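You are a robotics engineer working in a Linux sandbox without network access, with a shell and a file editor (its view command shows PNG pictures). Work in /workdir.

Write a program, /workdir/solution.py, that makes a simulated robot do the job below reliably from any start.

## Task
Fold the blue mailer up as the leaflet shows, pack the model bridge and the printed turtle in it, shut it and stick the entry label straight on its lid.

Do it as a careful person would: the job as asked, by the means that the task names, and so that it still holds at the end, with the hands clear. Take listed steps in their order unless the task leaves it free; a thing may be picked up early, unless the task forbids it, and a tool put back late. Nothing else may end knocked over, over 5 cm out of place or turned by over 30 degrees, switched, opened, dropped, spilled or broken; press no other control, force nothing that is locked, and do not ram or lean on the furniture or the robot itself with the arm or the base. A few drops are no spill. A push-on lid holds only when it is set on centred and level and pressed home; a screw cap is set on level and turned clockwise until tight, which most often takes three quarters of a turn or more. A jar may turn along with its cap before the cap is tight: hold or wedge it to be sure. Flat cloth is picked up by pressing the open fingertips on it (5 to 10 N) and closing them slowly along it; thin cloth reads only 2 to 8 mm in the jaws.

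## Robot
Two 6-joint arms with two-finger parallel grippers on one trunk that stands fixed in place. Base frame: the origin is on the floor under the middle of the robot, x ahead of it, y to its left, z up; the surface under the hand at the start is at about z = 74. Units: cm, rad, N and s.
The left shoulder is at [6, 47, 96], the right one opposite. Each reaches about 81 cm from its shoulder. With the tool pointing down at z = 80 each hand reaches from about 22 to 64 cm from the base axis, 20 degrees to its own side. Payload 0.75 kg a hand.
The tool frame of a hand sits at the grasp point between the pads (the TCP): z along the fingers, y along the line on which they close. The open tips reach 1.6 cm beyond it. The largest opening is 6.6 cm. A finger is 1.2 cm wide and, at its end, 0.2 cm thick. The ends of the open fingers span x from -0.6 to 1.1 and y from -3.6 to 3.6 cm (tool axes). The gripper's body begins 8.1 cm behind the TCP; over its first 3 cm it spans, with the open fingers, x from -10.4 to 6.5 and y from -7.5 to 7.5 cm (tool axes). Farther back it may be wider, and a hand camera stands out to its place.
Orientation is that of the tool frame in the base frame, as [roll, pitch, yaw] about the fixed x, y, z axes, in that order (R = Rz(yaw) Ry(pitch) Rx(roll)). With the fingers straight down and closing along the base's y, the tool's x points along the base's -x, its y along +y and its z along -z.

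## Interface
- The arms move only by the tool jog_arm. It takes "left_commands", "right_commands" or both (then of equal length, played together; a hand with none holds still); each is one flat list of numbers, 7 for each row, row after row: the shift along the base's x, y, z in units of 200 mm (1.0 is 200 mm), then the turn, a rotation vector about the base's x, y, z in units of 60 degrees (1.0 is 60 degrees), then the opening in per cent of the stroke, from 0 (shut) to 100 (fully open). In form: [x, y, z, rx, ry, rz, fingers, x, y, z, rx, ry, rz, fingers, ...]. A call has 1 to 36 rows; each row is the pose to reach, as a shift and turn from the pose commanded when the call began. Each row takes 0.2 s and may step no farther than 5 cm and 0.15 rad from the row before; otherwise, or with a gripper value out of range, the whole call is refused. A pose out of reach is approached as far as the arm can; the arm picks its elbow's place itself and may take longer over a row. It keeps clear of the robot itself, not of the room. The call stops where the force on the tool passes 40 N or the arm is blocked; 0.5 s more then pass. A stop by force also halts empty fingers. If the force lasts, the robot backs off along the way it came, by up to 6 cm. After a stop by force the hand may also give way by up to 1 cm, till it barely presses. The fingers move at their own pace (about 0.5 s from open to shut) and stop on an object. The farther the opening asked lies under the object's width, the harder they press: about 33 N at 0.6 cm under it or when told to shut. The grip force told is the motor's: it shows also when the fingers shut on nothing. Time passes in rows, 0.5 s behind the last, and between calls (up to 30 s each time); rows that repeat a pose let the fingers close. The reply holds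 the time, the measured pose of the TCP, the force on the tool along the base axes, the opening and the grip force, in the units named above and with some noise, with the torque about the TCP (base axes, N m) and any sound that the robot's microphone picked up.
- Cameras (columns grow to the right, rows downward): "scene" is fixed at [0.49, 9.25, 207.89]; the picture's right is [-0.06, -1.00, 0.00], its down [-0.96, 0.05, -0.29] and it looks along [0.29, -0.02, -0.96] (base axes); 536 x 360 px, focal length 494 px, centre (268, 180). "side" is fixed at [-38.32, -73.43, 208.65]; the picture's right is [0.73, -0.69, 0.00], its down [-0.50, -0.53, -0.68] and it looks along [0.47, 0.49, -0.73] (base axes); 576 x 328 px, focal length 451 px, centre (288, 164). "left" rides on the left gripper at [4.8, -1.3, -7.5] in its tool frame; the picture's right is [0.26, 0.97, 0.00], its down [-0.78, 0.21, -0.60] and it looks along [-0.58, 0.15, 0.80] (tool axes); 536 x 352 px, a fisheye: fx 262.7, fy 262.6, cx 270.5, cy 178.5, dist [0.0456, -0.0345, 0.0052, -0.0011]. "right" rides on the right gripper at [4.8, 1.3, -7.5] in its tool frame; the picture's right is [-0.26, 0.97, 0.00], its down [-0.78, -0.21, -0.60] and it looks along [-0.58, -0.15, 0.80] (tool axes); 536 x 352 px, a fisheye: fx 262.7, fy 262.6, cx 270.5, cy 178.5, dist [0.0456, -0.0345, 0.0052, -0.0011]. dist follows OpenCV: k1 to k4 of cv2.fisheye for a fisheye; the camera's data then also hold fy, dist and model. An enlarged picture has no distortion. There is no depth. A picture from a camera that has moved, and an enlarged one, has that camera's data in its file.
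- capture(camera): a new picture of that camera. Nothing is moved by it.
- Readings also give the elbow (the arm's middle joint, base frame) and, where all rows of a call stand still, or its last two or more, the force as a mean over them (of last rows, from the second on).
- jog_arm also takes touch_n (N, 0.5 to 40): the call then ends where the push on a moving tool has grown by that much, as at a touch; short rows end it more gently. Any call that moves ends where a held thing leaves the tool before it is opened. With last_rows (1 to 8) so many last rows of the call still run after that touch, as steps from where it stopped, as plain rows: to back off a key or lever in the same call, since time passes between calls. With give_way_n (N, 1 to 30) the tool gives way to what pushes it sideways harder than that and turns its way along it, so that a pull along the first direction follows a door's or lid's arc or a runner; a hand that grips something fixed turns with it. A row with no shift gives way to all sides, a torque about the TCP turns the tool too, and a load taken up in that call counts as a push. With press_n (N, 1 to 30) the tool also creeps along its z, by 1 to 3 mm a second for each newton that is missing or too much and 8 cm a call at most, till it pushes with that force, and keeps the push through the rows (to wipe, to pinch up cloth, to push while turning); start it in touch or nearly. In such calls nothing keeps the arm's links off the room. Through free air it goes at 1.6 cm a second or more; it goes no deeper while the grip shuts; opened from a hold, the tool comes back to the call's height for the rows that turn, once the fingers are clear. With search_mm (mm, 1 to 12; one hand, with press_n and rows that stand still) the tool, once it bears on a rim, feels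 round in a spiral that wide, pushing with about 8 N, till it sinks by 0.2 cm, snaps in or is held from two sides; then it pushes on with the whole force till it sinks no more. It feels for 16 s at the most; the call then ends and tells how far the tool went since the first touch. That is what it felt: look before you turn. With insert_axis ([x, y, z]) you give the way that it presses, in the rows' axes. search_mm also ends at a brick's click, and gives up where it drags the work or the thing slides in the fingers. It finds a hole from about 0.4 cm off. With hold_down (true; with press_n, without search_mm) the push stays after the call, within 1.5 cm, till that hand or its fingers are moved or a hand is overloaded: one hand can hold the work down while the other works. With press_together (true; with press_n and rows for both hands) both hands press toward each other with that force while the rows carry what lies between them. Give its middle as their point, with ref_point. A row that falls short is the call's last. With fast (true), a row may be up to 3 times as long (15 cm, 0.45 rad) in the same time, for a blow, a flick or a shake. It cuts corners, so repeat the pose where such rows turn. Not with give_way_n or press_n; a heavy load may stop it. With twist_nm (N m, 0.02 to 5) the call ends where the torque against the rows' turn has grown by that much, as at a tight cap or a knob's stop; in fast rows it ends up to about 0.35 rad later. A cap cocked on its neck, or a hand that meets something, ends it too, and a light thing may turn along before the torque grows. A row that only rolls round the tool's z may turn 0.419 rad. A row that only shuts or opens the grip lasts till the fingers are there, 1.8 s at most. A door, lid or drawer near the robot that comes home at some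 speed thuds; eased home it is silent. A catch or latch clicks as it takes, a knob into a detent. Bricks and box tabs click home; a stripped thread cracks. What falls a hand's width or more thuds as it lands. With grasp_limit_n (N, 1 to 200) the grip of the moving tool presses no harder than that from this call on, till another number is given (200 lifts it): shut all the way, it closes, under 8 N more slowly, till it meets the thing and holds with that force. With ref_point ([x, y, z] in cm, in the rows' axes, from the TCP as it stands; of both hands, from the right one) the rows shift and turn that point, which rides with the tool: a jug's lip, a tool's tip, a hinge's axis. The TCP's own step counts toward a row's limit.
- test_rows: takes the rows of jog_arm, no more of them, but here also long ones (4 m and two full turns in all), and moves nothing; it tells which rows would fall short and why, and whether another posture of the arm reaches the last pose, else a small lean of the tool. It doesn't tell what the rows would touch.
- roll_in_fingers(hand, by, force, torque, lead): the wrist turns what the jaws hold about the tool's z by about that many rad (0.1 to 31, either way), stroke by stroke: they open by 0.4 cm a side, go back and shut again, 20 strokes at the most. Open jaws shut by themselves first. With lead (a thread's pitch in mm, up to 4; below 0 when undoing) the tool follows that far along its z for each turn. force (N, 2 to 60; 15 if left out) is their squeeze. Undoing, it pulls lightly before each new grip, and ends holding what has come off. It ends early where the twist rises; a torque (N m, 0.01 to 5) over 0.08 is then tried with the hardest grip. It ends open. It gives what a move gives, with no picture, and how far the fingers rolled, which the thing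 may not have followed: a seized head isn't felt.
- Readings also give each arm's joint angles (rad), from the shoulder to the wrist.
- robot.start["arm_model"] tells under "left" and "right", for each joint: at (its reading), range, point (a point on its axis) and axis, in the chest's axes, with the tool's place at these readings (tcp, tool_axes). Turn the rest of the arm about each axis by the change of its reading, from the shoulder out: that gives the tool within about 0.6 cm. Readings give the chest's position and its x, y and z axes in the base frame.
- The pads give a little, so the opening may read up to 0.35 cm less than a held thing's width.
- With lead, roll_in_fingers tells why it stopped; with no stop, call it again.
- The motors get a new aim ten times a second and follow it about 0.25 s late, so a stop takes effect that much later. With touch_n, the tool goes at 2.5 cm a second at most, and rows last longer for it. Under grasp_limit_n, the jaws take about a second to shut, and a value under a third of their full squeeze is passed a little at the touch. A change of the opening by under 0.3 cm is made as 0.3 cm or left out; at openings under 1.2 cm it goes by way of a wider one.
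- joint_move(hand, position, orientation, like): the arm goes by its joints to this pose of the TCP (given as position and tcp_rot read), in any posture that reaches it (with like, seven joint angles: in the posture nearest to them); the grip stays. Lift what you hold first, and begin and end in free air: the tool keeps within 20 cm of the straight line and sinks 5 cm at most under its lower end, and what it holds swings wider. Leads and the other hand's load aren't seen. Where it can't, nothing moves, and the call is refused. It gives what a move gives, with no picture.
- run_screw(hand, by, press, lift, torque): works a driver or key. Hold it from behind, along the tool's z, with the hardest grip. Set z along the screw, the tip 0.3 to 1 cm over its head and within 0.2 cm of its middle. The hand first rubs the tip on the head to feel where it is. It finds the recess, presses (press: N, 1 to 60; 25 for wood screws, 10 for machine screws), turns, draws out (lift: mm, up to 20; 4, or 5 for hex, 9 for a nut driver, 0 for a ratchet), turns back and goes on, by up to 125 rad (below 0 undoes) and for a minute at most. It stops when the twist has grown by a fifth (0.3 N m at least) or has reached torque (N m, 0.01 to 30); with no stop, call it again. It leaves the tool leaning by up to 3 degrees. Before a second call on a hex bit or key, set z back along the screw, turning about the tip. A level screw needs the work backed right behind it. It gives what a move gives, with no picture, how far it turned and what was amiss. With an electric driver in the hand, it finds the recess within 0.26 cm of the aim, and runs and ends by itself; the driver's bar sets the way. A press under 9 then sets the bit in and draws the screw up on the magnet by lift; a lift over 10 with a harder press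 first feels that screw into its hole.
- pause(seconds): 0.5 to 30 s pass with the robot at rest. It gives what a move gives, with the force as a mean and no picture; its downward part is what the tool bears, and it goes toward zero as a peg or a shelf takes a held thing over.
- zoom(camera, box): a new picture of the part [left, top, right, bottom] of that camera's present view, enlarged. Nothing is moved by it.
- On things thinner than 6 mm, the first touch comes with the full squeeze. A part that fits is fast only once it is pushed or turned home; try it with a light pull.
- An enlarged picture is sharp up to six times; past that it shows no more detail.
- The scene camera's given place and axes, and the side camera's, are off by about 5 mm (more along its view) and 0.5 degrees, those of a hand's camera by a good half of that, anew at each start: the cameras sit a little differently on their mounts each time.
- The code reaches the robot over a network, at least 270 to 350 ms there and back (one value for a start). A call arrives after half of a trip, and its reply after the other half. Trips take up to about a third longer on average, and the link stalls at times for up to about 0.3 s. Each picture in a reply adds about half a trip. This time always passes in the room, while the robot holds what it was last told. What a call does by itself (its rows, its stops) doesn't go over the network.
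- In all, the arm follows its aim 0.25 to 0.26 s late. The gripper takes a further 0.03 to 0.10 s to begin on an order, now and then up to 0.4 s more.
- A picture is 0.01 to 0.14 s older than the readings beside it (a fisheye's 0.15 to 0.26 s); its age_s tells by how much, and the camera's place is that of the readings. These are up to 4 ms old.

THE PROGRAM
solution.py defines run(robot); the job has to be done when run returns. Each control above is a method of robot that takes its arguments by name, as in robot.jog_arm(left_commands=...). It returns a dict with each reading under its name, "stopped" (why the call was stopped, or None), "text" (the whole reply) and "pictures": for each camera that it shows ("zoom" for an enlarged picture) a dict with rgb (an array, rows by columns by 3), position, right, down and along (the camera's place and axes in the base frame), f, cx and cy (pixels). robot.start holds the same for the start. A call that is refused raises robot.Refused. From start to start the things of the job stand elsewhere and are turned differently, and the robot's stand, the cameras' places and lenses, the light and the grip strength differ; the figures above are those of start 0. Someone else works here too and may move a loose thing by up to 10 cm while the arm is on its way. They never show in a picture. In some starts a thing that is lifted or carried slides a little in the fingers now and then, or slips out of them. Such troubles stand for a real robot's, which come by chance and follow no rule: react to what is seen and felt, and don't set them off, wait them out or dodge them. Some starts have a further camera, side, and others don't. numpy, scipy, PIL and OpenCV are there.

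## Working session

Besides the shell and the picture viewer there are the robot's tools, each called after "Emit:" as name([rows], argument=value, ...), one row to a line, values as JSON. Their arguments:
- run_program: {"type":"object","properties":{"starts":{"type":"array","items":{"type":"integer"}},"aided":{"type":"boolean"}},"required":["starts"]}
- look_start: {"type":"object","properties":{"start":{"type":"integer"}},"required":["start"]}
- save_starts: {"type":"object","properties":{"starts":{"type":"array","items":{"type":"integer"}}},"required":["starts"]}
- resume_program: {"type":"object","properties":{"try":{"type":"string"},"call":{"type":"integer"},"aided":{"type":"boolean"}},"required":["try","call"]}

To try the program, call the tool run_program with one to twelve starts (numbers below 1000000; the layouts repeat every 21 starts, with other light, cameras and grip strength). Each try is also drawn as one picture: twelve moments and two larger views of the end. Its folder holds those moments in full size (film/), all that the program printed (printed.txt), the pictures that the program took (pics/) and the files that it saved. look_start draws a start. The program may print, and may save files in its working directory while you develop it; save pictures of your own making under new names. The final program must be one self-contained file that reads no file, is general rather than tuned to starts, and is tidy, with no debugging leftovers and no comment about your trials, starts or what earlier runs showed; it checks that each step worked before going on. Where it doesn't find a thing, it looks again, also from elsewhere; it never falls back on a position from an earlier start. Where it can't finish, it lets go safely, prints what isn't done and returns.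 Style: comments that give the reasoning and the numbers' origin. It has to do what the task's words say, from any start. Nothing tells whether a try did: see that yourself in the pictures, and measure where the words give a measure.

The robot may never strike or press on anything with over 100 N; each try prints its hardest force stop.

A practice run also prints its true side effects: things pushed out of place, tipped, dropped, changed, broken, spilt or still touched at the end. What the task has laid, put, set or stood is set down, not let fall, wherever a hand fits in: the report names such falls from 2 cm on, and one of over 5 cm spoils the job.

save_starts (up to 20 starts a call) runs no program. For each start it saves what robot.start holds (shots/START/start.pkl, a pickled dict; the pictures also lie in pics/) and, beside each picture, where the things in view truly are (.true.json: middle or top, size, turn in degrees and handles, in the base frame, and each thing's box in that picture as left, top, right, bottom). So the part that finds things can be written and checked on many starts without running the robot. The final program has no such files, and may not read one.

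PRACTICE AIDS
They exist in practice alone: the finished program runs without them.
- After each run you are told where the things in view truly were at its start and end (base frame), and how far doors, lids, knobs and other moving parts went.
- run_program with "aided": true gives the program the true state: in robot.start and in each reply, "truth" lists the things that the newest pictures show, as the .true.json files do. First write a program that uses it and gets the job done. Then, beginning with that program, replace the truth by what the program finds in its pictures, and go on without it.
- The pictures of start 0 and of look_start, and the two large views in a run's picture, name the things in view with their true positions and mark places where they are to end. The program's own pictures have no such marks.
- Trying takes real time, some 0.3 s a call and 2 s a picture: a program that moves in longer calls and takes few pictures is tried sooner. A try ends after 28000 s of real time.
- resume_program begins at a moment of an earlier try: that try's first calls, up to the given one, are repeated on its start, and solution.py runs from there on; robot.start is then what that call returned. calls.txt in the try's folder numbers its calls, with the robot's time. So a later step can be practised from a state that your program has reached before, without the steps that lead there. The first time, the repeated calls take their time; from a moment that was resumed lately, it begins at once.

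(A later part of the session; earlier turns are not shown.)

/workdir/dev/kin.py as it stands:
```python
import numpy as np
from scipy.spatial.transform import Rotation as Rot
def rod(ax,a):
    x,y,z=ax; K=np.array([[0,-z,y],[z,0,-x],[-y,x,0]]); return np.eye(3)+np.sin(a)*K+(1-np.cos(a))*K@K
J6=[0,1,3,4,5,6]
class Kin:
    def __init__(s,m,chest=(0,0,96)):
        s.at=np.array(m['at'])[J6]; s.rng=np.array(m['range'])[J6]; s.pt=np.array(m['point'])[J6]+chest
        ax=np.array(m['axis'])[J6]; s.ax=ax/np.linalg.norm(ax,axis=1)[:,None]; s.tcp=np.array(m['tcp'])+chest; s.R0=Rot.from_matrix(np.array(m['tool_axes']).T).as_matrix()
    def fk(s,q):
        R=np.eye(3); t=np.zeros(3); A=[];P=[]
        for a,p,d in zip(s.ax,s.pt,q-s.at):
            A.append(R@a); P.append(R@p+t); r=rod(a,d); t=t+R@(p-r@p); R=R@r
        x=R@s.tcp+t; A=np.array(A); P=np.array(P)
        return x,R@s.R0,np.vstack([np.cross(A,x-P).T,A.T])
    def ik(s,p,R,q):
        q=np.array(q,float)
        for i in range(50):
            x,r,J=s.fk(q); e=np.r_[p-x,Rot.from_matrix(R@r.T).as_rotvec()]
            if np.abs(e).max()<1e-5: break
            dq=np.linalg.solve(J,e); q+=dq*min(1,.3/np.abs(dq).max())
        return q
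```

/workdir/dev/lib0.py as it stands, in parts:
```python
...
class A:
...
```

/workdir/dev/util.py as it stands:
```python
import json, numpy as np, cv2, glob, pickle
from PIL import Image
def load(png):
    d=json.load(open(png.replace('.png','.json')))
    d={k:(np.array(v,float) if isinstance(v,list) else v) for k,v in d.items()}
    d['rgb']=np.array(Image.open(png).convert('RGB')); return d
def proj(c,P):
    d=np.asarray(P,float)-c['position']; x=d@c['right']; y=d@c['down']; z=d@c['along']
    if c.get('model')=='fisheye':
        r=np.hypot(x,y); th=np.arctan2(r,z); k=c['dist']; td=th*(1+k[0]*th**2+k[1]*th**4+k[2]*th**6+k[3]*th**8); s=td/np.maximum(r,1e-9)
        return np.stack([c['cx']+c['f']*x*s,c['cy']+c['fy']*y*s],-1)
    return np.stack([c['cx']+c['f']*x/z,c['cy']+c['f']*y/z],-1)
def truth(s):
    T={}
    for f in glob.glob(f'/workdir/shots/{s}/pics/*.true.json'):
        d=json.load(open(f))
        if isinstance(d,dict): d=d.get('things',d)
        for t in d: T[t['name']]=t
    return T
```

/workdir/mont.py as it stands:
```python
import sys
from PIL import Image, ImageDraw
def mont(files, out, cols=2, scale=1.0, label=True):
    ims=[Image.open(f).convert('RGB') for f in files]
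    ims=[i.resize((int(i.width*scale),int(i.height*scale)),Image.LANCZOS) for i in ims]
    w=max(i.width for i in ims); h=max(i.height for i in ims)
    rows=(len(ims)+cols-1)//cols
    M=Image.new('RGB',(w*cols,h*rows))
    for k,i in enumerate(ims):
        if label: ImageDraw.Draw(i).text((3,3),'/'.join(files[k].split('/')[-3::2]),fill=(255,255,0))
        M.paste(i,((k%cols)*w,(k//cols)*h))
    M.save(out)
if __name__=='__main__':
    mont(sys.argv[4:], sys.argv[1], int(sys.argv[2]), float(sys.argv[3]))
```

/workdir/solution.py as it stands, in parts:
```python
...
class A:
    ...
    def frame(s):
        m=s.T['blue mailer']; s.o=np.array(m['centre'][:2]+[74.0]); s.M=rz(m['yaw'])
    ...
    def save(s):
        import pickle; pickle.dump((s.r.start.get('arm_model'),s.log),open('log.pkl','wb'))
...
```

```bash
cd /workdir
cat > dev/play.py <<'EOF'
import sys,pickle,glob; sys.path.insert(0,'/workdir/dev')
from kin import *
from scipy.optimize import least_squares
np.set_printoptions(suppress=True,precision=2,linewidth=220)
TIP=np.array([0.25,0,1.6])
for st in(10,12,19):
  m,log=pickle.load(open(f'/workdir/runs/007_start{st}/log.pkl','rb'))
  for h in('left','right'):
    if (st,h)==(19,'right'): continue
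    k=Kin(m[h]); qc=k.at.copy(); p0,R0,_=k.fk(qc); S=[]
    for p,R,r,mv in log:
        if h not in mv: continue
        w=Rot.from_matrix(R[h]@R0.T).as_rotvec(); path=[]
        for t in np.linspace(0,1,11)[1:]:
            Rt=Rot.from_rotvec(w*t).as_matrix()@R0; qc=k.ik((p0+R0@TIP)*(1-t)+t*(p[h]+R[h]@TIP)-Rt@TIP,Rt,qc); path.append(qc)
        big=np.linalg.norm(w)>1e-3
        p0,R0=p[h],R[h]; Rm=Rot.from_euler('xyz',r[h+'_tcp_rot']).as_matrix()
        S.append((path,k.fk(qc)[2],R0,np.r_[r[h+'_position']-p0,Rot.from_matrix(Rm@R0.T).as_rotvec()],big,np.array(r[h+'_wrist_force'])))
    W=np.array([1,1,1,20,20,20])
    def f(z):
        q=k.at.copy(); out=[]; d=np.abs(z[:6])/1000
        for path,J,R,e,big,F in S:
            for c in path: q=np.clip(q,c-d,c+d)
            out.append((e-J@(q-c+np.r_[0,z[12:16],0]/1000)-np.r_[z[6:9],R@z[9:12]/1000])*W)
        return np.r_[np.ravel(out),z[12:]*.01]
    o=least_squares(f,np.r_[np.full(6,5.),np.zeros(10)],loss='soft_l1',f_scale=.1); r=o.fun[:-4].reshape(-1,6); big=np.array([s[4] for s in S])
    print(st,h,'band',abs(o.x[:6]),'p0',o.x[6:9],'r0',o.x[9:12],'exp r0',Rot.from_matrix(k.R0.T@np.diag([-1.,1,-1])).as_rotvec()*1000,'sag',o.x[12:],'\n   res big',r[big].std(0),'small',r[~big].std(0),'raw',np.std([s[3]*W for s in S],0))
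EOF
python3 dev/play.py
```

```text
10 left band [ 2.13 14.51  8.19  3.15  3.9   3.22] p0 [0.01 0.11 1.15] r0 [  6.15 -20.23  -0.03] exp r0 [  8.4  -16.3   -2.95] sag [32.83 -2.47 -0.47 -0.13] 
   res big [0.12 0.1  0.17 0.08 0.08 0.08] small [0.08 0.08 0.16 0.07 0.06 0.04] raw [0.18 0.19 0.61 0.2  0.23 0.11]
10 right band [ 2.01 13.74  8.48  3.38  3.11  2.39] p0 [-0.18 -0.17  1.09] r0 [-17.74 -11.9    1.28] exp r0 [-15.   -11.35   3.5 ] sag [32.9  -8.34 -1.3   2.54] 
   res big [0.07 0.11 0.19 0.13 0.09 0.07] small [0.08 0.09 0.13 0.06 0.05 0.06] raw [0.18 0.23 0.55 0.26 0.26 0.11]
12 left band [ 1.84 14.09  7.16  3.97  4.1   2.83] p0 [-0.17  0.12  0.9 ] r0 [  6.26 -14.97  -1.77] exp r0 [  5.85 -10.3   -2.9 ] sag [35.92 -7.96 -0.98  1.12] 
   res big [0.13 0.11 0.26 0.1  0.12 0.07] small [0.09 0.09 0.33 0.08 0.1  0.05] raw [0.19 0.18 0.69 0.17 0.25 0.11]
12 right band [ 2.69 14.89  6.85  3.18  4.33  3.04] p0 [-0.29 -0.38  1.41] r0 [-19.5   -9.64  -0.22] exp r0 [-14.55  -7.55   5.25] sag [ 41.01 -13.15   0.44   1.3 ] 
   res big [0.09 0.09 0.16 0.09 0.09 0.07] small [0.08 0.07 0.15 0.07 0.06 0.05] raw [0.16 0.17 0.63 0.23 0.21 0.12]
19 left band [ 1.71 13.52  7.04  2.95  3.31  2.44] p0 [-0.26  0.18  0.92] r0 [ 11.27 -16.31  -0.48] exp r0 [ 10.45 -10.1   -2.1 ] sag [33.2  -7.37 -1.69  1.69] 
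   res big [0.09 0.11 0.14 0.08 0.08 0.07] small [0.07 0.08 0.15 0.07 0.07 0.05] raw [0.22 0.19 0.58 0.18 0.25 0.12]
```

```bash
cd /workdir; cat > dev/play.py <<'EOF'
import sys,pickle,glob; sys.path.insert(0,'/workdir/dev')
from kin import *
from scipy.optimize import least_squares
np.set_printoptions(suppress=True,precision=2,linewidth=220)
TIP=np.array([0.25,0,1.6])
def grav(k,q):
    R=np.eye(3); t=np.zeros(3); A=[];Pp=[];Rs=[]
    for a,p,d in zip(k.ax,k.pt,q-k.at):
        A.append(R@a); Pp.append(R@p+t); r=rod(a,d); t=t+R@(p-r@p); R=R@r
    Rt=R@k.R0
    ms=[(1,.8,Pp[1]*.3+Pp[2]*.7),(2,.8,(Pp[2]+Pp[3])/2),(3,.32,(Pp[3]+Pp[4])/2),(4,.41,Pp[4]+Rt@[0,0,4.7]),(5,.7,Pp[4]+Rt@[-.8,0,11.5])]
    return np.array([sum(m*np.cross(c-Pp[j],[0,0,-.0981])@A[j] for l,m,c in ms if l>=j) for j in range(6)])
for st in(10,12,19):
  m,log=pickle.load(open(f'/workdir/runs/007_start{st}/log.pkl','rb'))
  for h in('left','right'):
   if (st,h)==(19,'right'): continue
   k=Kin(m[h]); dp=np.array([0,0,1.]); dR=k.R0.T@np.diag([-1.,1,-1])
   for it in range(2):
    qc=k.at.copy(); p0,R0,_=k.fk(qc); S=[]
    for p,R,r,mv in log:
        if h not in mv: continue
        w=Rot.from_matrix(R[h]@R0.T).as_rotvec(); path=[]
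        for t in np.linspace(0,1,11)[1:]:
            Rt=Rot.from_rotvec(w*t).as_matrix()@R0; qc=k.ik(dp+(p0+R0@TIP)*(1-t)+t*(p[h]+R[h]@TIP)-Rt@TIP,Rt@dR,qc); path.append(qc)
        big=np.linalg.norm(w)>1e-3
        p0,R0=p[h],R[h]; Rm=Rot.from_euler('xyz',r[h+'_tcp_rot']).as_matrix()
        S.append((path,k.fk(qc)[2],R0,np.r_[r[h+'_position']-p0-dp,Rot.from_matrix(Rm@(R0@dR).T).as_rotvec()],big,grav(k,qc)))
    W=np.array([1,1,1,20,20,20])
    def f(z):
        q=k.at.copy(); out=[]
        for path,J,R,e,big,g in S:
            d=np.abs(z[:6]+np.r_[0,z[9:11],0,0,0]*abs(g))/1000
            for c in path: q=np.clip(q,c-d,c+d)
            out.append((e-J@(q-c+np.r_[0,z[11:15],0]*g/1000)-np.r_[z[6:9],0,0,0])*W)
        return np.r_[np.ravel(out),z[11:]*.01]
    o=least_squares(f,np.r_[np.full(6,5.),np.zeros(9)],loss='soft_l1',f_scale=.1); r=o.fun[:-4].reshape(-1,6); big=np.array([s[4] for s in S]); dp=dp+o.x[6:9]
   g0=grav(k,k.at)
   print(st,h,'band',o.x[:6],'bg',o.x[9:11],'dp',dp,'sag',o.x[11:],'g0',g0[1:3],'start e',(k.at-k.ik(k.tcp+dp,k.R0@dR,k.at))*1000-np.r_[0,o.x[11:],0]*g0,'\n   res big',r[big].std(0),'small',r[~big].std(0))
EOF
python3 dev/play.py
```

```text
10 left band [2.11 2.02 1.28 2.72 3.85 3.38] bg [1.2 1.5] dp [0.09 0.03 0.7 ] sag [1.79 1.54 6.47 2.57] g0 [9.15 4.79] start e [ 2.17 -2.32 -5.07 -2.2   1.75 -0.43] 
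   res big [0.12 0.11 0.1  0.08 0.04 0.08] small [0.06 0.07 0.12 0.06 0.05 0.04]
10 right band [2.09 3.64 3.7  4.19 3.24 2.47] bg [1.12 1.09] dp [-0.01  0.03  0.79] sag [ 1.98  1.21 -2.14  3.26] g0 [9.53 4.85] start e [-0.48 -4.16 -2.52  0.2   0.7  -3.99] 
   res big [0.06 0.1  0.16 0.08 0.07 0.08] small [0.08 0.08 0.08 0.05 0.05 0.06]
12 left band [1.87 3.71 8.69 3.98 3.99 3.4 ] bg [ 1.06 -0.37] dp [-0.04  0.04  0.45] sag [2.1  0.57 2.13 6.91] g0 [6.22 4.79] start e [ 1.05 -1.23 -1.43 -0.96 -1.61 -1.68] 
   res big [0.09 0.11 0.23 0.1  0.09 0.07] small [0.08 0.08 0.32 0.07 0.1  0.06]
12 right band [2.64 2.07 5.66 3.46 4.47 3.85] bg [1.24 0.23] dp [-0.15 -0.19  0.85] sag [ 2.13  0.5  -5.65  0.91] g0 [10.41  4.77] start e [-1.01 -0.9  -9.35  0.33  2.07 -6.25] 
   res big [0.1  0.07 0.14 0.06 0.08 0.08] small [0.07 0.06 0.1  0.06 0.06 0.06]
19 left band [1.63 1.74 6.13 2.52 3.6  2.36] bg [1.29 0.32] dp [-0.1   0.07  0.47] sag [1.85 1.15 4.7  1.23] g0 [6.97 4.86] start e [ 0.53  0.13 -5.97 -1.8   1.75 -1.68] 
   res big [0.09 0.11 0.09 0.08 0.06 0.08] small [0.06 0.07 0.08 0.07 0.06 0.05]
```

```bash
cd /workdir
mkdir -p src; cat > src/00_head.py <<'EOF'
import cv2
import numpy as np
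from scipy.optimize import least_squares
from scipy.spatial.transform import Rotation

HANDS = ("left", "right")
SIDE = {"left": -1, "right": 1}          # which end of the mailer a hand works at
OTHER = {"left": "right", "right": "left"}
TABLE_Z = 74.0
UP = np.array([0.0, 0.0, 1.0])


class Trouble(Exception):
    """A step cannot be done, or did not work."""


class OutOfReach(Trouble):
    """An arm cannot take a pose."""


# ---------------------------------------------------------------- geometry

def unit(v):
    v = np.asarray(v, float)
    return v / np.linalg.norm(v, axis=-1, keepdims=True)


def sind(a):
    return np.sin(np.radians(a))


def cosd(a):
    return np.cos(np.radians(a))


def wrap(a, period=360.0):
    return (a + period / 2) % period - period / 2


def rx(a):
    c, s = cosd(a), sind(a)
    return np.array([[1, 0, 0], [0, c, -s], [0, s, c]])


def ry(a):
    c, s = cosd(a), sind(a)
    return np.array([[c, 0, s], [0, 1, 0], [-s, 0, c]])


def rz(a):
    c, s = cosd(a), sind(a)
    return np.array([[c, -s, 0], [s, c, 0], [0, 0, 1]])


def from_rotvec(v):
    return cv2.Rodrigues(np.asarray(v, float))[0]


def to_rotvec(R):
    return Rotation.from_matrix(R).as_rotvec()


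class Frame:
    """A rigid placement: local points -> outer points."""

    def __init__(self, p=(0, 0, 0), R=None):
        self.p = np.array(p, float)
        self.R = np.eye(3) if R is None else R

    def __call__(self, points):
        return np.asarray(points, float) @ self.R.T + self.p

    def __matmul__(self, other):
        return Frame(self(other.p), self.R @ other.R)

    def inv(self):
        return Frame(-self.R.T @ self.p, self.R.T)

    @property
    def yaw(self):
        return np.degrees(np.arctan2(self.R[1, 0], self.R[0, 0]))


EOF
cat > src/10_motion.py <<'EOF'
# ---------------------------------------------------------------- the arms

OPEN = 6.6
TIP = np.array([0.25, 0.0, 1.6])          # middle of the fingers' ends, tool frame
POINT_DOWN = np.diag([-1.0, 1.0, -1.0])


def aim(azimuth, tilt, roll=0.0):
    """Tool axes for fingers that lean `tilt` from straight down toward `azimuth`.

    At roll 0 the jaws close level and the hand camera is on the lower side.
    """
    return rz(azimuth) @ ry(-tilt) @ POINT_DOWN @ rz(roll)


class Pose:
    """Where a hand is to be: the middle of its fingertips, its axes and its opening.

    With `finger` = +1 or -1, `point` is the end of the finger on that side of the tool's y.
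    """

    def __init__(self, point, R, gap=0.0, finger=0):
        self.p = np.asarray(point, float) - finger * gap / 2 * R[:, 1]
        self.R = R
        self.gap = gap

    def placed(self, frame):
        return Pose(frame(self.p), frame.R @ self.R, self.gap)

    def shifted(self, by):
        return Pose(self.p + by, self.R, self.gap)

    def raised(self, by):
        return self.shifted(by * UP)

    def backed(self, by):
        return self.shifted(-by * self.R[:, 2])

    def opened(self, gap):
        return Pose(self.p, self.R, gap)

    @property
    def tool(self):
        return Frame(self.p - self.R @ TIP, self.R)


class Arm:
    """Kinematics of one arm, with what makes it differ from its readings and commands."""

    JOINTS = [0, 1, 3, 4, 5, 6]                       # the third of the seven readings is a dummy
    TOOL = np.array([[0, 0, 1.0], [0, 1, 0], [-1, 0, 0]])   # tool axes in the last link's

    def __init__(self, hand, start):
        model = start["arm_model"][hand]
        points = np.array(model["point"]) + start["chest position"]
        self.hand = hand
        self.shoulder = points[1]
        self.upper = np.linalg.norm(points[3] - points[1])
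        self.fore = np.linalg.norm(points[5] - points[3])
        self.reach = np.linalg.norm(np.array(model["tcp"]) + start["chest position"] - points[5])
        self.crook = np.arccos((points[3] - points[1])[2] / self.upper) - model["at"][1]
        turn = np.sign(model["axis"][0][2])           # the left arm's three rolls count the other way
        self.sense = np.array([turn, 1, 1, turn, 1, turn])
        self.range = np.array(model["range"])[self.JOINTS]
        self.offsets = np.zeros(6)                    # true minus read joint angles
        self.mount = np.zeros(6)                      # the hand camera's shift (cm) and turn (rad)
        self.read(start)
        self.gap = self.read_gap
        self.goal = self.q.copy()                     # read angles that the last move aimed at
        self.drag = np.zeros(6)                       # side of the friction band of each joint
        # The hands start pointing straight down and hang below their command.
        sagged = self.forward(self.q - self.sag(self.q)).p
        self.command = Frame([*self.tool_read.p[:2], self.tool_read.p[2] + 0.65], POINT_DOWN)

    def read(self, reply):
        self.tool_read = Frame(reply[self.hand + "_position"],
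                               Rotation.from_euler("xyz", reply[self.hand + "_tcp_rot"]).as_matrix())
        self.q = np.array(reply[self.hand + "_joint angles"])[self.JOINTS]
        self.read_gap = reply[self.hand + "_finger_gap"]
        self.force = np.array(reply[self.hand + "_wrist_force"])

    def links(self, q):
        """Elbow, wrist and tool axes at the joint angles q."""
        a = np.degrees(q * self.sense)
        waist = rz(a[0])
        elbow = self.shoulder + waist @ ry(a[1] + np.degrees(self.crook)) @ (self.upper * UP)
        fore = waist @ ry(a[1] + a[2] - 90)
        return elbow, elbow + self.fore * fore[:, 0], fore @ rx(a[3]) @ ry(a[4]) @ rx(a[5]) @ self.TOOL

    def forward(self, q):
        _, wrist, R = self.links(q)
        return Frame(wrist + self.reach * R[:, 2], R)

    def place_wrist(self, wrist):
        """The first three joint angles, elbow up."""
        d = wrist - self.shoulder
        far = np.linalg.norm(d)
        if not 15 < far < self.upper + self.fore - 0.7:
            raise OutOfReach(f"the {self.hand} arm does not reach {np.round(wrist)}")
        lift = np.arccos((self.upper ** 2 + far ** 2 - self.fore ** 2) / (2 * self.upper * far))
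        bend = np.arccos((far ** 2 - self.upper ** 2 - self.fore ** 2) / (2 * self.upper * self.fore))
        return np.array([np.arctan2(d[1], d[0]) * self.sense[0],
                         np.arccos(d[2] / far) - lift - self.crook, bend + self.crook])

    def inverse(self, tool):
        """Joint angles for a tool frame, with the elbow up and the wrist bent down."""
        q = self.place_wrist(tool.p - self.reach * tool.R[:, 2])
        a = np.degrees(q)
        W = (rz(a[0] * self.sense[0]) @ ry(a[1] + a[2] - 90)).T @ tool.R @ self.TOOL.T
        wrist = [np.arctan2(W[1, 0], -W[2, 0]), np.arccos(np.clip(W[0, 0], -1, 1)), np.arctan2(W[0, 1], W[0, 2])]
        return np.r_[q, wrist * self.sense[3:]]

    def angles_for(self, pose):
        """Read joint angles at which the hand truly has this pose."""
        q = self.inverse(pose.tool) - self.offsets
        # A straight wrist is singular: its two rolls would spin.
        if q[4] < 0.1 or np.any(q < self.range[:, 0] + 0.06) or np.any(q > self.range[:, 1] - 0.06):
            raise OutOfReach(f"the {self.hand} arm's joints do not allow {np.round(pose.p)}: {np.round(q, 2)}")
        return q

    def pose_at(self, q, gap):
        tool = self.forward(q + self.offsets)
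        return Pose(tool(TIP), tool.R, gap)

    @property
    def pose(self):
        """Where the hand truly is."""
        return self.pose_at(self.q, self.read_gap)

    @property
    def target(self):
        """Where the hand was last sent."""
        return self.pose_at(self.goal, self.gap)

    def load(self, q):
        """Gravity's moments (N m) on the joints, from rough link masses (kg)."""
        elbow, wrist, R = self.links(q)
        out = rz(np.degrees(q[0] * self.sense[0]))[:, 0]
        e, w, t = (elbow - self.shoulder) @ out, (wrist - elbow) @ out, R[:, 2] @ out
        at_elbow = 0.0981 * (1.64 * w + 10.0 * t)
        return np.array([0, at_elbow + 0.0981 * 2.79 * e, at_elbow, 0, 0, 0])

    def sag(self, q):
        """How far the joints rest beyond their command (fitted: rad per N m)."""
        return self.load(q) * [0, 0.002, 0.0011, 0, 0, 0]

    def band(self, q):
        """How far friction makes each joint trail its command (fitted; it grows with load)."""
        return ([2, 2.5, 4, 3.4, 3.8, 3] + np.abs(self.load(q)) * [0, 1.2, 0.8, 0, 0, 0]) / 1000

    def between(self, q0, pose, step, swing):
        """Joint angles, one set a row, that take the fingertips straight to a pose.

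        With `swing` the wrist joints go evenly to their new angles, which keeps a large
        turn off the straight wrist and the roll's end stops; else the tool turns evenly.
        """
        first = self.pose_at(q0, pose.gap)
        q1 = self.angles_for(pose)
        turn = to_rotvec(pose.R @ first.R.T)
        spin = np.abs(q1 - q0).max() / 0.12 if swing else np.abs(q1 - q0).max() / 0.3
        count = int(np.ceil(max(1, np.linalg.norm(pose.p - first.p) / step, np.linalg.norm(turn) / 0.09, spin)))
        path = []
        for t in np.arange(1, count + 1) / count:
            point = first.p + t * (pose.p - first.p)
            if swing:
                q = q0 + t * (q1 - q0)
                q[:3] = least_squares(lambda a: self.pose_at(np.r_[a, q[3:]], 0).p - point, q[:3], method="lm").x
            else:
                q = self.angles_for(Pose(point, from_rotvec(t * turn) @ first.R))
            if np.abs(q - (path[-1] if path else q0)).max() > 0.8:
                raise OutOfReach(f"the {self.hand} wrist would flip on the way to {np.round(pose.p)}")
            path.append(q)
        return path

    def plan(self, poses, step, swing):
        """Commands, one a row, that make up for sag and friction on the way through poses."""
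        rows = []
        q0, drag, last = self.goal, self.drag, self.command
        for pose in poses:
            for q in self.between(q0, pose, step, swing):
                # A joint that moves by 2 mrad has to be pulled from the far edge of its band.
                drag = np.clip(drag + (q - q0) / 0.001, -1, 1)
                command = self.forward(q - self.sag(q) + drag * self.band(q))
                turn = to_rotvec(command.R @ last.R.T)
                parts = int(max(np.linalg.norm(turn) / 0.145, np.linalg.norm(command.p - last.p) / 4.8)) + 1
                for t in np.arange(1, parts + 1) / parts:
                    rows.append((Frame(last.p + t * (command.p - last.p), from_rotvec(t * turn) @ last.R),
                                 pose.gap, q, drag))
                q0, last = q, command
        return rows


class Rig:
    """The robot, moved by true poses of its fingertips."""

    def __init__(self, robot):
        self.robot = robot
        self.arms = {hand: Arm(hand, robot.start) for hand in HANDS}
        self.heard = ""

    def __getitem__(self, hand):
        return self.arms[hand]

    def take(self, reply):
        for arm in self.arms.values():
            arm.read(reply)
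        self.heard += " ".join(line for line in reply["text"].split("\n")
                               if not line.startswith(("left_", "right_", "chest", "clock", "left joints", "right joints", "stops so")))

    def move(self, paths, frame=None, step=1.0, swing=False, rest=0, free=False):
        """Take each named hand through its poses; `step` is cm a row.

        `free` says that the hands end in free air, where any miss is an error in the
        command that we keep track of, and is learnt from. Returns whether the move ran through.
        """
        plans = {}
        for hand, poses in paths.items():
            poses = [poses] if isinstance(poses, Pose) else poses
            plans[hand] = self[hand].plan([p.placed(frame) if frame else p for p in poses], step, swing)
        count = max(map(len, plans.values())) + rest
        for first in range(0, count, 36):
            orders = {}
            for hand, rows in plans.items():
                arm, numbers = self[hand], []
                for i in range(first, min(first + 36, count)):
                    command, gap, q, drag = rows[min(i, len(rows) - 1)]
                    numbers += [*(command.p - arm.command.p) / 20,
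                                *to_rotvec(command.R @ arm.command.R.T) / np.radians(60),
                                np.clip(100 * gap / OPEN, 0, 100)]
                orders[hand + "_commands"] = [float(n) for n in numbers]
                arm.command, arm.gap, arm.goal, arm.drag = command, gap, q, drag
            reply = self.robot.jog_arm(**orders)
            self.take(reply)
            if reply["stopped"] or "out of reach" in reply["text"]:
                for hand in plans:
                    arm = self[hand]
                    arm.command, arm.goal = arm.forward(arm.q - arm.sag(arm.q)), arm.q.copy()
                return False
        if free:
            for hand in plans:
                arm = self[hand]
                arm.command.p += 0.5 * np.clip(arm.pose.p - arm.target.p, -1.5, 1.5)
        return True


EOF
cat > dev/dev.py <<'EOF'
import pickle, base64, zlib, time
from PIL import Image
np.set_printoptions(suppress=True,precision=2,linewidth=200)
def _proj(c,P):
    d=np.asarray(P,float)-c['position']; x=d@c['right']; y=d@c['down']; z=d@c['along']
    return np.stack([c['cx']+c['f']*x/z,c['cy']+c['f']*y/z],-1)
LOG=open('log.txt','w',buffering=1)
def log(*a): print(*a,file=LOG)
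class Dev:
    def __init__(s,rig):
        s.rig=rig; s.r=rig.robot; s.n=0; s.T={}; s.cams=dict(s.r.start.get('pictures',{}))
        for c in('scene','side'):
            if c not in s.cams:
                try: s.cams[c]=s.r.capture(camera=c)['pictures'][c]
                except Exception: pass
    def truth(s,tag='',cams=('scene',)):
        seen={}
        for c in cams:
            for t in s.r.capture(camera=c).get('truth',[]): s.T[t['name']]=t; seen[t['name']]=t
        if 'blue mailer' not in s.T: return
        m=s.T['blue mailer']
        log('  T',tag,m['centre'],m['yaw'],'tilt',m['tilt'],' '.join(''.join(w[0] for w in n.split()[2:])+'=%.0f'%t['now'] for n,t in sorted(seen.items()) if 'now' in t and abs(t['now'])>.5))
        return Frame([*m['centre'][:2],74],rz(m['yaw']))
    def ang(s,n): return s.T['blue mailer '+n]['now']
    def go(s,F,quiet=False,left=None,right=None,**kw):
        P={h:p for h,p in(('left',left),('right',right)) if p is not None}
        ok=s.rig.move(P,F,**kw)
        if s.rig.heard.strip(): log('  !!',s.rig.heard); s.rig.heard=''
        if not quiet: log(' | '.join('%s %s err %s F %s g%.1f'%(h[0],np.round(F.inv()(s.rig[h].target.p),1),F.R.T@(s.rig[h].pose.p-s.rig[h].target.p),np.round(F.R.T@s.rig[h].force).astype(int),s.rig[h].read_gap) for h in P))
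    def look(s,P,size=30,cams=('side',)):
        for cn in cams:
            if cn in HANDS: im=s.r.capture(camera=cn)['pictures'][cn]['rgb']
            elif cn not in s.cams: continue
            else:
                c=s.cams[cn]; u,v=_proj(c,P); hw=size/2*c['f']/((P-c['position'])@c['along'])
                im=s.r.zoom(camera=cn,box=[int(u-hw),int(v-hw*.67),int(u+hw),int(v+hw*.67)])['pictures']['zoom']['rgb']
            Image.fromarray(im).save('v%02d_%s.png'%(s.n,cn)); s.n+=1

EOF
cat > mk.sh <<'EOF'
#!/bin/bash
cd /workdir; cat src/*.py dev/dev.py ${@:-dev/e.py} > solution.py; python3 -m py_compile solution.py
EOF
chmod +x mk.sh
cat > last.sh <<'EOF'
#!/bin/bash
# last.sh cols scale : log + montage of the v*.png of the newest run
D=$(ls -d /workdir/runs/* | tail -1); echo $D; cat $D/log.txt
F=$(find $D -maxdepth 1 -name 'v*.png' | sort); [ -n "$F" ] && python3 /workdir/mont.py /tmp/a.png ${1:-3} ${2:-1} $F
EOF
cat > dev/e.py <<'EOF'
def run(robot):
    rig=Rig(robot); d=Dev(rig); F=d.truth()
    rig['left'].offsets=np.radians([0.13,-0.41,0.42,0.52,-0.65,-3.08]); rig['right'].offsets=np.radians([1.08,-0.47,0.73,-1.9,-1.93,-0.78])
    for h in HANDS: log(rig[h].forward(rig[h].q).p-rig[h].tool_read.p, rig[h].inverse(rig[h].tool_read)-rig[h].q)
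    RL=aim(0,28,-90); RR=aim(170,35,0)
    L=lambda u,z,R=RL: Pose((u,2.3,z),R,2.0,-np.sign(R[2,1]))
    d.go(F,left=L(-22,15),right=Pose((5,0,15),RR),swing=True,step=3,free=True,rest=1)
    for z in(8,3,1.5): d.go(F,left=L(-21.3,z),right=Pose((4,0,z),RR),step=2,free=True,rest=1)
    d.go(F,left=L(-21.3,0.0),right=Pose((4,0,0),RR),step=.4)
    for u in (20.9,20.5,20.1): d.go(F,left=L(-u,0.0),step=.2)
    d.look(F((-20,2,1)),10,('left',))
    for u,z in ((20.1,0.3),(20.1,0.6),(20,1.2),(19.7,1.8),(19,2.5),(18,3)):
        d.go(F,left=L(-u,z),step=.2); d.truth()
    d.look(F((-18,2,1)),20,('left','side'))
EOF
./mk.sh
```

```text
(no output)
```

Emit:
run_program(starts=[19], aided=true)

```text
start 19: the program ran to its end; ended at 30 s after 24 calls; force stops 0; side effects: cp box is still touched; picture: runs/008_start19/film.png
truly, at the start (base frame, cm): blue mailer middle [36.9, 4.8, 74.1], turned -91.0 degrees; model bridge middle [38.9, 35.0, 74.9], turned 71.0 degrees; blue mailer inside top [37.3, 4.8, 74.3], turned -91.0 degrees; printed turtle middle [52.4, 36.6, 74.8], turned 14.0 degrees; entry label middle [50.8, -24.1, 81.5], turned -113.0 degrees; blue mailer right outer wall middle [36.7, -6.9, 74.1], turned to -0.0 degrees (shut 90.0, open 0.0); blue mailer right wall top middle [36.6, -10.1, 74.1], turned to -0.0 degrees (shut 90.0, open 0.0); blue mailer right front ear middle [29.3, -5.5, 74.1], turned to -0.0 degrees (shut 90.0, open 0.0); blue mailer right inner wall middle [36.5, -13.2, 74.1], turned to -0.0 degrees (shut 90.0, open 0.0); blue mailer right back ear middle [44.0, -5.8, 74.1], turned to 0.0 degrees (shut 90.0, open 0.0); blue mailer front wall middle [29.4, 5.0, 74.1], turned to 0.0 degrees (shut 90.0, open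 0.0); blue mailer back wall middle [44.4, 4.7, 74.1], turned to -0.0 degrees (shut 90.0, open 0.0); blue mailer left inner wall middle [37.2, 22.8, 74.1], turned to -0.0 degrees (shut 90.0, open 0.0); blue mailer right lid wing middle [51.5, -5.2, 74.1], turned to 0.0 degrees (shut 90.0, open 0.0); blue mailer left wall top middle [37.2, 19.7, 74.1], turned to -0.0 degrees (shut 90.0, open 0.0); blue mailer left outer wall middle [37.1, 16.5, 74.1], turned to -0.0 degrees (shut 90.0, open 0.0)
truly, at the end (base frame, cm): blue mailer middle [37.3, 5.0, 74.1], turned -92.0 degrees; model bridge middle [38.9, 35.0, 74.9], turned 71.0 degrees; blue mailer inside top [37.7, 5.0, 74.3], turned -92.0 degrees; printed turtle middle [52.4, 36.6, 74.8], turned 14.0 degrees; entry label middle [50.8, -24.1, 81.5], turned -113.0 degrees; blue mailer left inner wall middle [38.0, 23.0, 74.2], turned to -0.1 degrees (shut 90.0, open 0.0); blue mailer left wall top middle [37.9, 19.9, 74.2], turned to -0.3 degrees (shut 90.0, open 0.0); blue mailer right outer wall middle [36.8, -6.7, 74.2], turned to 0.1 degrees (shut 90.0, open 0.0); blue mailer left outer wall middle [37.8, 16.7, 74.2], turned to 0.5 degrees (shut 90.0, open 0.0); blue mailer front wall middle [29.8, 5.3, 74.2], turned to 0.0 degrees (shut 90.0, open 0.0); blue mailer back wall middle [44.8, 4.7, 74.2], turned to 0.0 degrees (shut 90.0, open 0.0); blue mailer right front ear middle [29.5, -5.2, 74.2], turned to 0.0 degrees (shut 90.0, open 0.0); blue mailer right back ear middle [44.2, -5.8, 74.2], turned to 0.0 degrees (shut 90.0, open 0.0); blue mailer left back ear middle [45.1, 15.2, 74.2], turned to 0.0 degrees (shut 90.0, open 0.0); blue mailer right wall top middle [36.7, -9.8, 74.2], turned to -0.0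 degrees (shut 90.0, open 0.0); blue mailer left front ear middle [30.4, 15.8, 74.2], turned to 0.0 degrees (shut 90.0, open 0.0)
truly, parts that move: blue mailer right outer wall turns from 90 (shut) to 0 (open) degrees: -0 at the start, -0 to 0.1 on the way, 0.1 at the end; blue mailer right wall top turns from 90 (shut) to 0 (open) degrees: -0 at the start, -0 to -0 on the way, -0 at the end; blue mailer right front ear turns from 90 (shut) to 0 (open) degrees: -0 at the start, -0 to -0 on the way, 0 at the end; blue mailer right inner wall turns from 90 (shut) to 0 (open) degrees: -0 at the start, -0 to -0 on the way, -0 at the end; blue mailer right back ear turns from 90 (shut) to 0 (open) degrees: 0 at the start, 0 to 0 on the way, 0 at the end; blue mailer front wall turns from 90 (shut) to 0 (open) degrees: 0 at the start, 0 to 0 on the way, 0 at the end; blue mailer back wall turns from 90 (shut) to 0 (open) degrees: -0 at the start, -0 to -0 on the way, 0 at the end; blue mailer left inner wall turns from 90 (shut) to 0 (open) degrees: -0 at the start, -0.1 to 4.4 on the way, -0.1 at the end
```

```bash
cd /workdir; ./last.sh 3 0.8
```

```text
/workdir/runs/008_start19
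  T  [36.9, 4.8, 74.1] -91.0 tilt 0 
[0.01 0.03 0.03] [ 0.  0.  0.  0. -0.  0.]
[ 0.   -0.03 -0.05] [ 0. -0. -0.  0. -0.  0.]
l [-21.1   2.3  15.5] err [-0.08 -0.17 -0.18] F [1 1 3] g2.0 | r [ 5.  0. 15.] err [ 0.09 -0.16  0.06] F [-1  1  3] g0.0
l [-20.4   2.3   8.5] err [ 0.06 -0.07 -0.12] F [-1  1  3] g2.0 | r [4. 0. 8.] err [0.08 0.01 0.16] F [ 2 -1  2] g0.0
l [-20.4   2.3   3.5] err [ 0.04 -0.05  0.03] F [0 1 2] g2.0 | r [ 4. -0.  3.] err [-0.18  0.01  0.22] F [0 1 2] g0.0
l [-20.4   2.3   2. ] err [ 0.01 -0.11  0.02] F [-1  1  2] g2.0 | r [4.  0.  1.5] err [-0.16 -0.02  0.15] F [ 3 -2  2] g0.0
l [-20.4   2.3   0.5] err [ 0.15 -0.07  0.24] F [ -4 -11  13] g2.0 | r [4. 0. 0.] err [-0.39  0.07  0.93] F [ 7 -5 12] g0.0
l [-20.    2.3   0.5] err [-0.27 -0.03  0.24] F [-7 -9 13] g2.0
l [-19.6   2.3   0.5] err [-0.67  0.05  0.25] F [-11 -13  17] g2.0
l [-19.2   2.3   0.5] err [-0.85  0.47  0.26] F [-8 -9 13] g2.1
l [-19.2   2.3   0.8] err [-0.79  0.53  0.05] F [-3  2 -5] g2.1
  T  [37.2, 5.1, 74.1] -92.0 tilt 0 
l [-19.2   2.3   1.1] err [-0.78  0.53 -0.05] F [-3  3 -6] g2.1
  T  [37.2, 5.1, 74.1] -92.0 tilt 0 low=1
l [-19.1   2.3   1.7] err [-0.88  0.53 -0.03] F [-3  4 -5] g2.1
  T  [37.2, 5.1, 74.1] -92.0 tilt 0 liw=2 low=3 lwt=2
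l [-18.8   2.3   2.3] err [-1.    0.65 -0.03] F [-4  1 -5] g2.1
  T  [37.3, 5.1, 74.1] -92.0 tilt 0 liw=4 low=3 lwt=5
l [-18.1   2.3   3. ] err [-0.74  0.4  -0.09] F [-1  0 -5] g2.0
  T  [37.3, 5.0, 74.1] -92.0 tilt 0 
l [-17.1   2.3   3.5] err [-0.11  0.19  0.06] F [ 1  0 -6] g2.0
  T  [37.3, 5.0, 74.1] -92.0 tilt 0 
```

View /tmp/a.png

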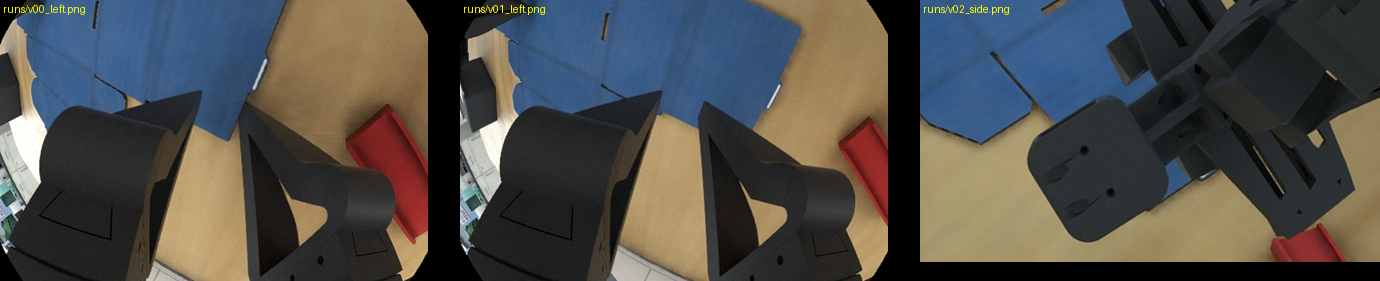

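```bash
cd /workdir; cat > /tmp/t.py <<'EOF'
import sys; sys.path.insert(0,'/workdir/dev')
from util import *
# platform front edge: for each height, x where dark turns bright, per start
for z in (74,78,82,86):
    out=[]
    for s in (0,1,4,8,10,11,12,15):
      for cam in('scene','side'):
        c=pickle.load(open(f'/workdir/shots/{s}/start.pkl','rb'))['pictures'][cam]; xs=np.arange(5,30,.1); e=[]
        for y in np.arange(-25,25,2.):
            uv=proj(c,np.c_[xs,0*xs+y,0*xs+z]).astype(np.float32)-.5; v=cv2.remap(c['rgb'].max(2),uv[None,:,0],uv[None,:,1],1)[0]
            if (v>95).any(): e.append(xs[np.argmax(v>95)])
        out.append(np.percentile(e,25))
    print(z,np.round(out,1))
EOF
python3 /tmp/t.py
cat > dev/e.py <<'EOF'
def run(robot):
    rig=Rig(robot); d=Dev(rig); F=d.truth()
    rig['left'].offsets=np.radians([0.13,-0.41,0.42,0.52,-0.65,-3.08]); rig['right'].offsets=np.radians([1.08,-0.47,0.73,-1.9,-1.93,-0.78])
    RL=aim(0,25,-90); RR=aim(180,35,0)
    L=lambda u,z,R=RL,g=2.0: Pose((u,1.8,z),R,g,-np.sign(R[2,1]))
    d.go(F,left=L(-22,15),right=Pose((5,0,15),RR,6.6),swing=True,step=3,free=True,rest=1)
    for z in(8,3,1.5): d.go(F,left=L(-21.1,z),right=Pose((4,0,z),RR,6.6),step=2,free=True,rest=1,quiet=True)
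    d.go(F,left=L(-21.1,0.2),right=Pose((4,0,0),RR,6.6),step=.4)
    d.go(F,left=L(-20.2,0.2),step=.2)
    arc=lambda a,r=5.0: L(-15.0-r*cosd(a),.2+r*sind(a))
    for a in (10,20,30,40,50,60):
        d.go(F,left=[arc(a-5),arc(a)],step=.3); d.truth()
    d.look(F((-18,2,1)),20,('left',))
    d.go(F,left=[arc(60,8)]); d.truth('released')
    robot.pause(seconds=10); d.truth('10s')
    R2=aim(0,45,-90)
    d.go(F,left=[L(-23,5,R2,0),L(-22,.4,R2,0),L(-19,.4,R2,0)]); d.truth()
    d.look(F((-18,2,1)),20,('left',))
    for u,z in((-17,.5),(-16,1.5),(-15,3),(-13,4),(-11,5),(-9,5),(-7,5)):
        d.go(F,left=L(u,z,R2,0),step=.5); d.truth()
    d.look(F((-12,2,1)),30,('left',))
    d.go(F,left=L(-22,5,R2,0),step=1); d.truth('released')
    robot.pause(seconds=10); d.truth('10s')
    d.look(F((-12,2,1)),30,('left',))
EOF
./mk.sh
```

```text
74 [18.7 22.2 16.6 20.5 17.2 19.3 18.2 16.8 17.8 21.3 17.5 19.4 17.5 16.5
 18.4 17.4]
78 [18.2 20.4 17.8 19.6 17.8 18.7 18.1 18.1 17.4 19.8 18.2 18.7 18.  17.5
 18.1 18. ]
82 [17.7 18.6 19.  18.6 18.3 18.2 18.  19.4 16.9 18.4 18.9 18.1 18.6 18.5
 17.8 18.8]
86 [17.1 16.8 20.3 17.7 18.9 17.7 17.9 20.7 16.5 16.9 19.6 17.7 19.1 19.6
 17.6 21. ]
```

Emit:
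run_program(starts=[19], aided=true)

```text
start 19: the program ran to its end; ended at 78 s after 47 calls; force stops 0; side effects: cp box is still touched; picture: runs/009_start19/film.png
truly, at the start (base frame, cm): blue mailer middle [36.9, 4.8, 74.1], turned -91.0 degrees; model bridge middle [38.9, 35.0, 74.9], turned 71.0 degrees; blue mailer inside top [37.3, 4.8, 74.3], turned -91.0 degrees; printed turtle middle [52.4, 36.6, 74.8], turned 14.0 degrees; entry label middle [50.8, -24.1, 81.5], turned -113.0 degrees; blue mailer right outer wall middle [36.7, -6.9, 74.1], turned to -0.0 degrees (shut 90.0, open 0.0); blue mailer right wall top middle [36.6, -10.1, 74.1], turned to -0.0 degrees (shut 90.0, open 0.0); blue mailer right front ear middle [29.3, -5.5, 74.1], turned to -0.0 degrees (shut 90.0, open 0.0); blue mailer right inner wall middle [36.5, -13.2, 74.1], turned to -0.0 degrees (shut 90.0, open 0.0); blue mailer right back ear middle [44.0, -5.8, 74.1], turned to 0.0 degrees (shut 90.0, open 0.0); blue mailer front wall middle [29.4, 5.0, 74.1], turned to 0.0 degrees (shut 90.0, open 0.0); blue mailer back wall middle [44.4, 4.7, 74.1], turned to -0.0 degrees (shut 90.0, open 0.0); blue mailer left inner wall middle [37.2, 22.8, 74.1], turned to -0.0 degrees (shut 90.0, open 0.0); blue mailer right lid wing middle [51.5, -5.2, 74.1], turned to 0.0 degrees (shut 90.0, open 0.0); blue mailer left wall top middle [37.2, 19.7, 74.1], turned to -0.0 degrees (shut 90.0, open 0.0); blue mailer left outer wall middle [37.1, 16.5, 74.1], turned to -0.0 degrees (shut 90.0, open 0.0)
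truly, at the end (base frame, cm): blue mailer middle [38.3, 3.8, 74.1], turned -101.0 degrees; model bridge middle [39.9, 33.4, 74.9], turned 74.0 degrees; blue mailer inside top [38.7, 3.8, 74.3], turned -101.0 degrees; printed turtle middle [52.4, 36.6, 74.8], turned 14.0 degrees; entry label middle [50.8, -24.1, 81.5], turned -113.0 degrees; blue mailer right outer wall middle [36.1, -7.6, 74.2], turned to 0.0 degrees (shut 90.0, open 0.0); blue mailer front wall middle [30.9, 5.3, 74.2], turned to 0.0 degrees (shut 90.0, open 0.0); blue mailer back wall middle [45.7, 2.4, 74.2], turned to 0.0 degrees (shut 90.0, open 0.0); blue mailer right front ear middle [29.1, -5.1, 74.2], turned to 0.0 degrees (shut 90.0, open 0.0); blue mailer right back ear middle [43.5, -7.9, 74.2], turned to 0.0 degrees (shut 90.0, open 0.0); blue mailer left inner wall middle [40.9, 17.2, 81.8], turned to 15.7 degrees (shut 90.0, open 0.0); blue mailer right wall top middle [35.5, -10.8, 74.2], turned to -0.0 degrees (shut 90.0, open 0.0); blue mailer left wall top middle [40.7, 16.2, 78.9], turned to 5.7 degrees (shut 90.0, open 0.0); blue mailer left outer wall middle [40.3, 14.3, 76.4], turned to 51.3 degrees (shut 90.0, open 0.0); blue mailer right inner wall middle [34.9, -13.8, 74.2], turned to -0.0 degrees (shut 90.0, open 0.0); blue mailer left front ear middle [33.1, 15.5, 74.2], turned to 0.0 degrees (shut 90.0, open 0.0)
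truly, parts that move: blue mailer right outer wall turns from 90 (shut) to 0 (open) degrees: -0 at the start, -0 to -0 on the way, 0 at the end; blue mailer right wall top turns from 90 (shut) to 0 (open) degrees: -0 at the start, -0 to -0 on the way, -0 at the end; blue mailer right front ear turns from 90 (shut) to 0 (open) degrees: -0 at the start, -0 to -0 on the way, 0 at the end; blue mailer right inner wall turns from 90 (shut) to 0 (open) degrees: -0 at the start, -0 to -0 on the way, -0 at the end; blue mailer right back ear turns from 90 (shut) to 0 (open) degrees: 0 at the start, 0 to 0 on the way, 0 at the end; blue mailer front wall turns from 90 (shut) to 0 (open) degrees: 0 at the start, 0 to 0 on the way, 0 at the end; blue mailer back wall turns from 90 (shut) to 0 (open) degrees: -0 at the start, -0 to -0 on the way, 0 at the end; blue mailer left inner wall turns from 90 (shut) to 0 (open) degrees: -0 at the start, -0 to 35.7 on the way, 15.7 at the end
```

```bash
cd /workdir; ./last.sh 4 0.7
```

```text
/workdir/runs/009_start19
  T  [36.9, 4.8, 74.1] -91.0 tilt 0 
l [-21.1   1.8  15.4] err [-0.08 -0.22 -0.22] F [1 1 3] g2.0 | r [ 5. -0. 15.] err [ 0.1  -0.01  0.12] F [-1  1  3] g6.6
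l [-20.2   1.8   0.6] err [0.01 0.13 0.07] F [-1 -5  3] g2.0 | r [4. 0. 0.] err [-0.37  0.12  0.9 ] F [ 8 -5 12] g6.6
l [-19.3   1.8   0.6] err [-0.78  0.4   0.03] F [-6 -5  6] g2.1
l [-19.    1.8   1.5] err [-1.    0.59 -0.07] F [-4 -1 -5] g2.1
  T  [37.2, 5.1, 74.1] -92.0 tilt 0 liw=1 low=2 lwt=2
l [-18.8   1.8   2.3] err [-1.07  0.61 -0.11] F [-4 -1 -5] g2.1
  T  [37.2, 5.1, 74.1] -92.0 tilt 0 liw=5 low=3 lwt=5
l [-18.4   1.8   3.1] err [-1.16  0.67 -0.03] F [-5  0 -4] g2.1
  T  [37.2, 5.1, 74.1] -92.0 tilt 0 liw=9 low=3 lwt=9
l [-17.9   1.8   3.8] err [-1.24  0.75 -0.  ] F [-7  0 -3] g2.1
  T  [37.2, 5.1, 74.1] -92.0 tilt 0 liw=15 low=2 lwt=15
l [-17.3   1.8   4.5] err [-1.2   0.76  0.06] F [-6 -1 -2] g2.1
  T  [37.3, 5.0, 74.1] -93.0 tilt 0 liw=24 lwt=18
l [-16.6   1.8   5. ] err [-1.1   0.93  0.37] F [-6 -2  1] g2.1
  T  [37.3, 5.0, 74.1] -93.0 tilt 0 liw=36 lwt=18
l [-18.1   1.8   7.6] err [-0.14  0.19  0.05] F [ 2  6 -4] g2.0
  T released [37.3, 5.0, 74.1] -93.0 tilt 0 liw=14 lwt=4
  T 10s [37.3, 5.0, 74.1] -93.0 tilt 0 liw=14 lwt=4
l [-19.    1.8   0.4] err [-1.29  0.98  0.15] F [-9 -5 11] g0.0
  T  [37.5, 4.9, 74.1] -94.0 tilt 0 liw=14 lwt=5
l [-17.    1.8   0.5] err [-2.93  2.16  0.02] F [-16  -2   7] g0.0
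  T  [37.8, 4.6, 74.1] -96.0 tilt 0 liw=15 lwt=4
l [-16.    1.8   1.5] err [-0.25  0.47  0.19] F [-1  0 -4] g0.0
  T  [37.8, 4.3, 74.1] -97.0 tilt 0 liw=31 low=9 lwt=16
l [-15.    1.8   3. ] err [-0.35  0.35 -0.08] F [-1  0 -5] g0.0
  T  [37.8, 4.3, 74.1] -97.0 tilt 0 liw=31 low=17 lwt=17
l [-13.    1.8   4. ] err [-0.55  0.49  0.02] F [-2  1 -5] g0.0
  T  [37.8, 4.3, 74.1] -97.0 tilt 0 liw=22 low=37 lwt=12
l [-11.    1.8   5. ] err [-0.82  0.84  0.43] F [-7 -2  2] g0.0
  T  [38.0, 4.1, 74.1] -98.0 tilt 0 liw=16 low=56 lwt=8
l [-9.   1.8  5. ] err [-0.28  1.38  1.41] F [-7 -5 17] g0.0
  T  [38.3, 3.8, 74.1] -101.0 tilt 0 liw=16 low=78 lwt=6
l [-7.   1.8  5. ] err [-0.36  0.55  0.07] F [-5 -5  3] g0.0
  T  [38.3, 3.8, 74.1] -101.0 tilt 0 liw=16 low=101 lwt=6
l [-22.    1.8   5. ] err [-0.12  0.16  0.  ] F [ 0  4 -5] g0.0
  T released [38.3, 3.8, 74.1] -101.0 tilt 0 liw=16 low=51 lwt=6
  T 10s [38.3, 3.8, 74.1] -101.0 tilt 0 liw=16 low=51 lwt=6
```

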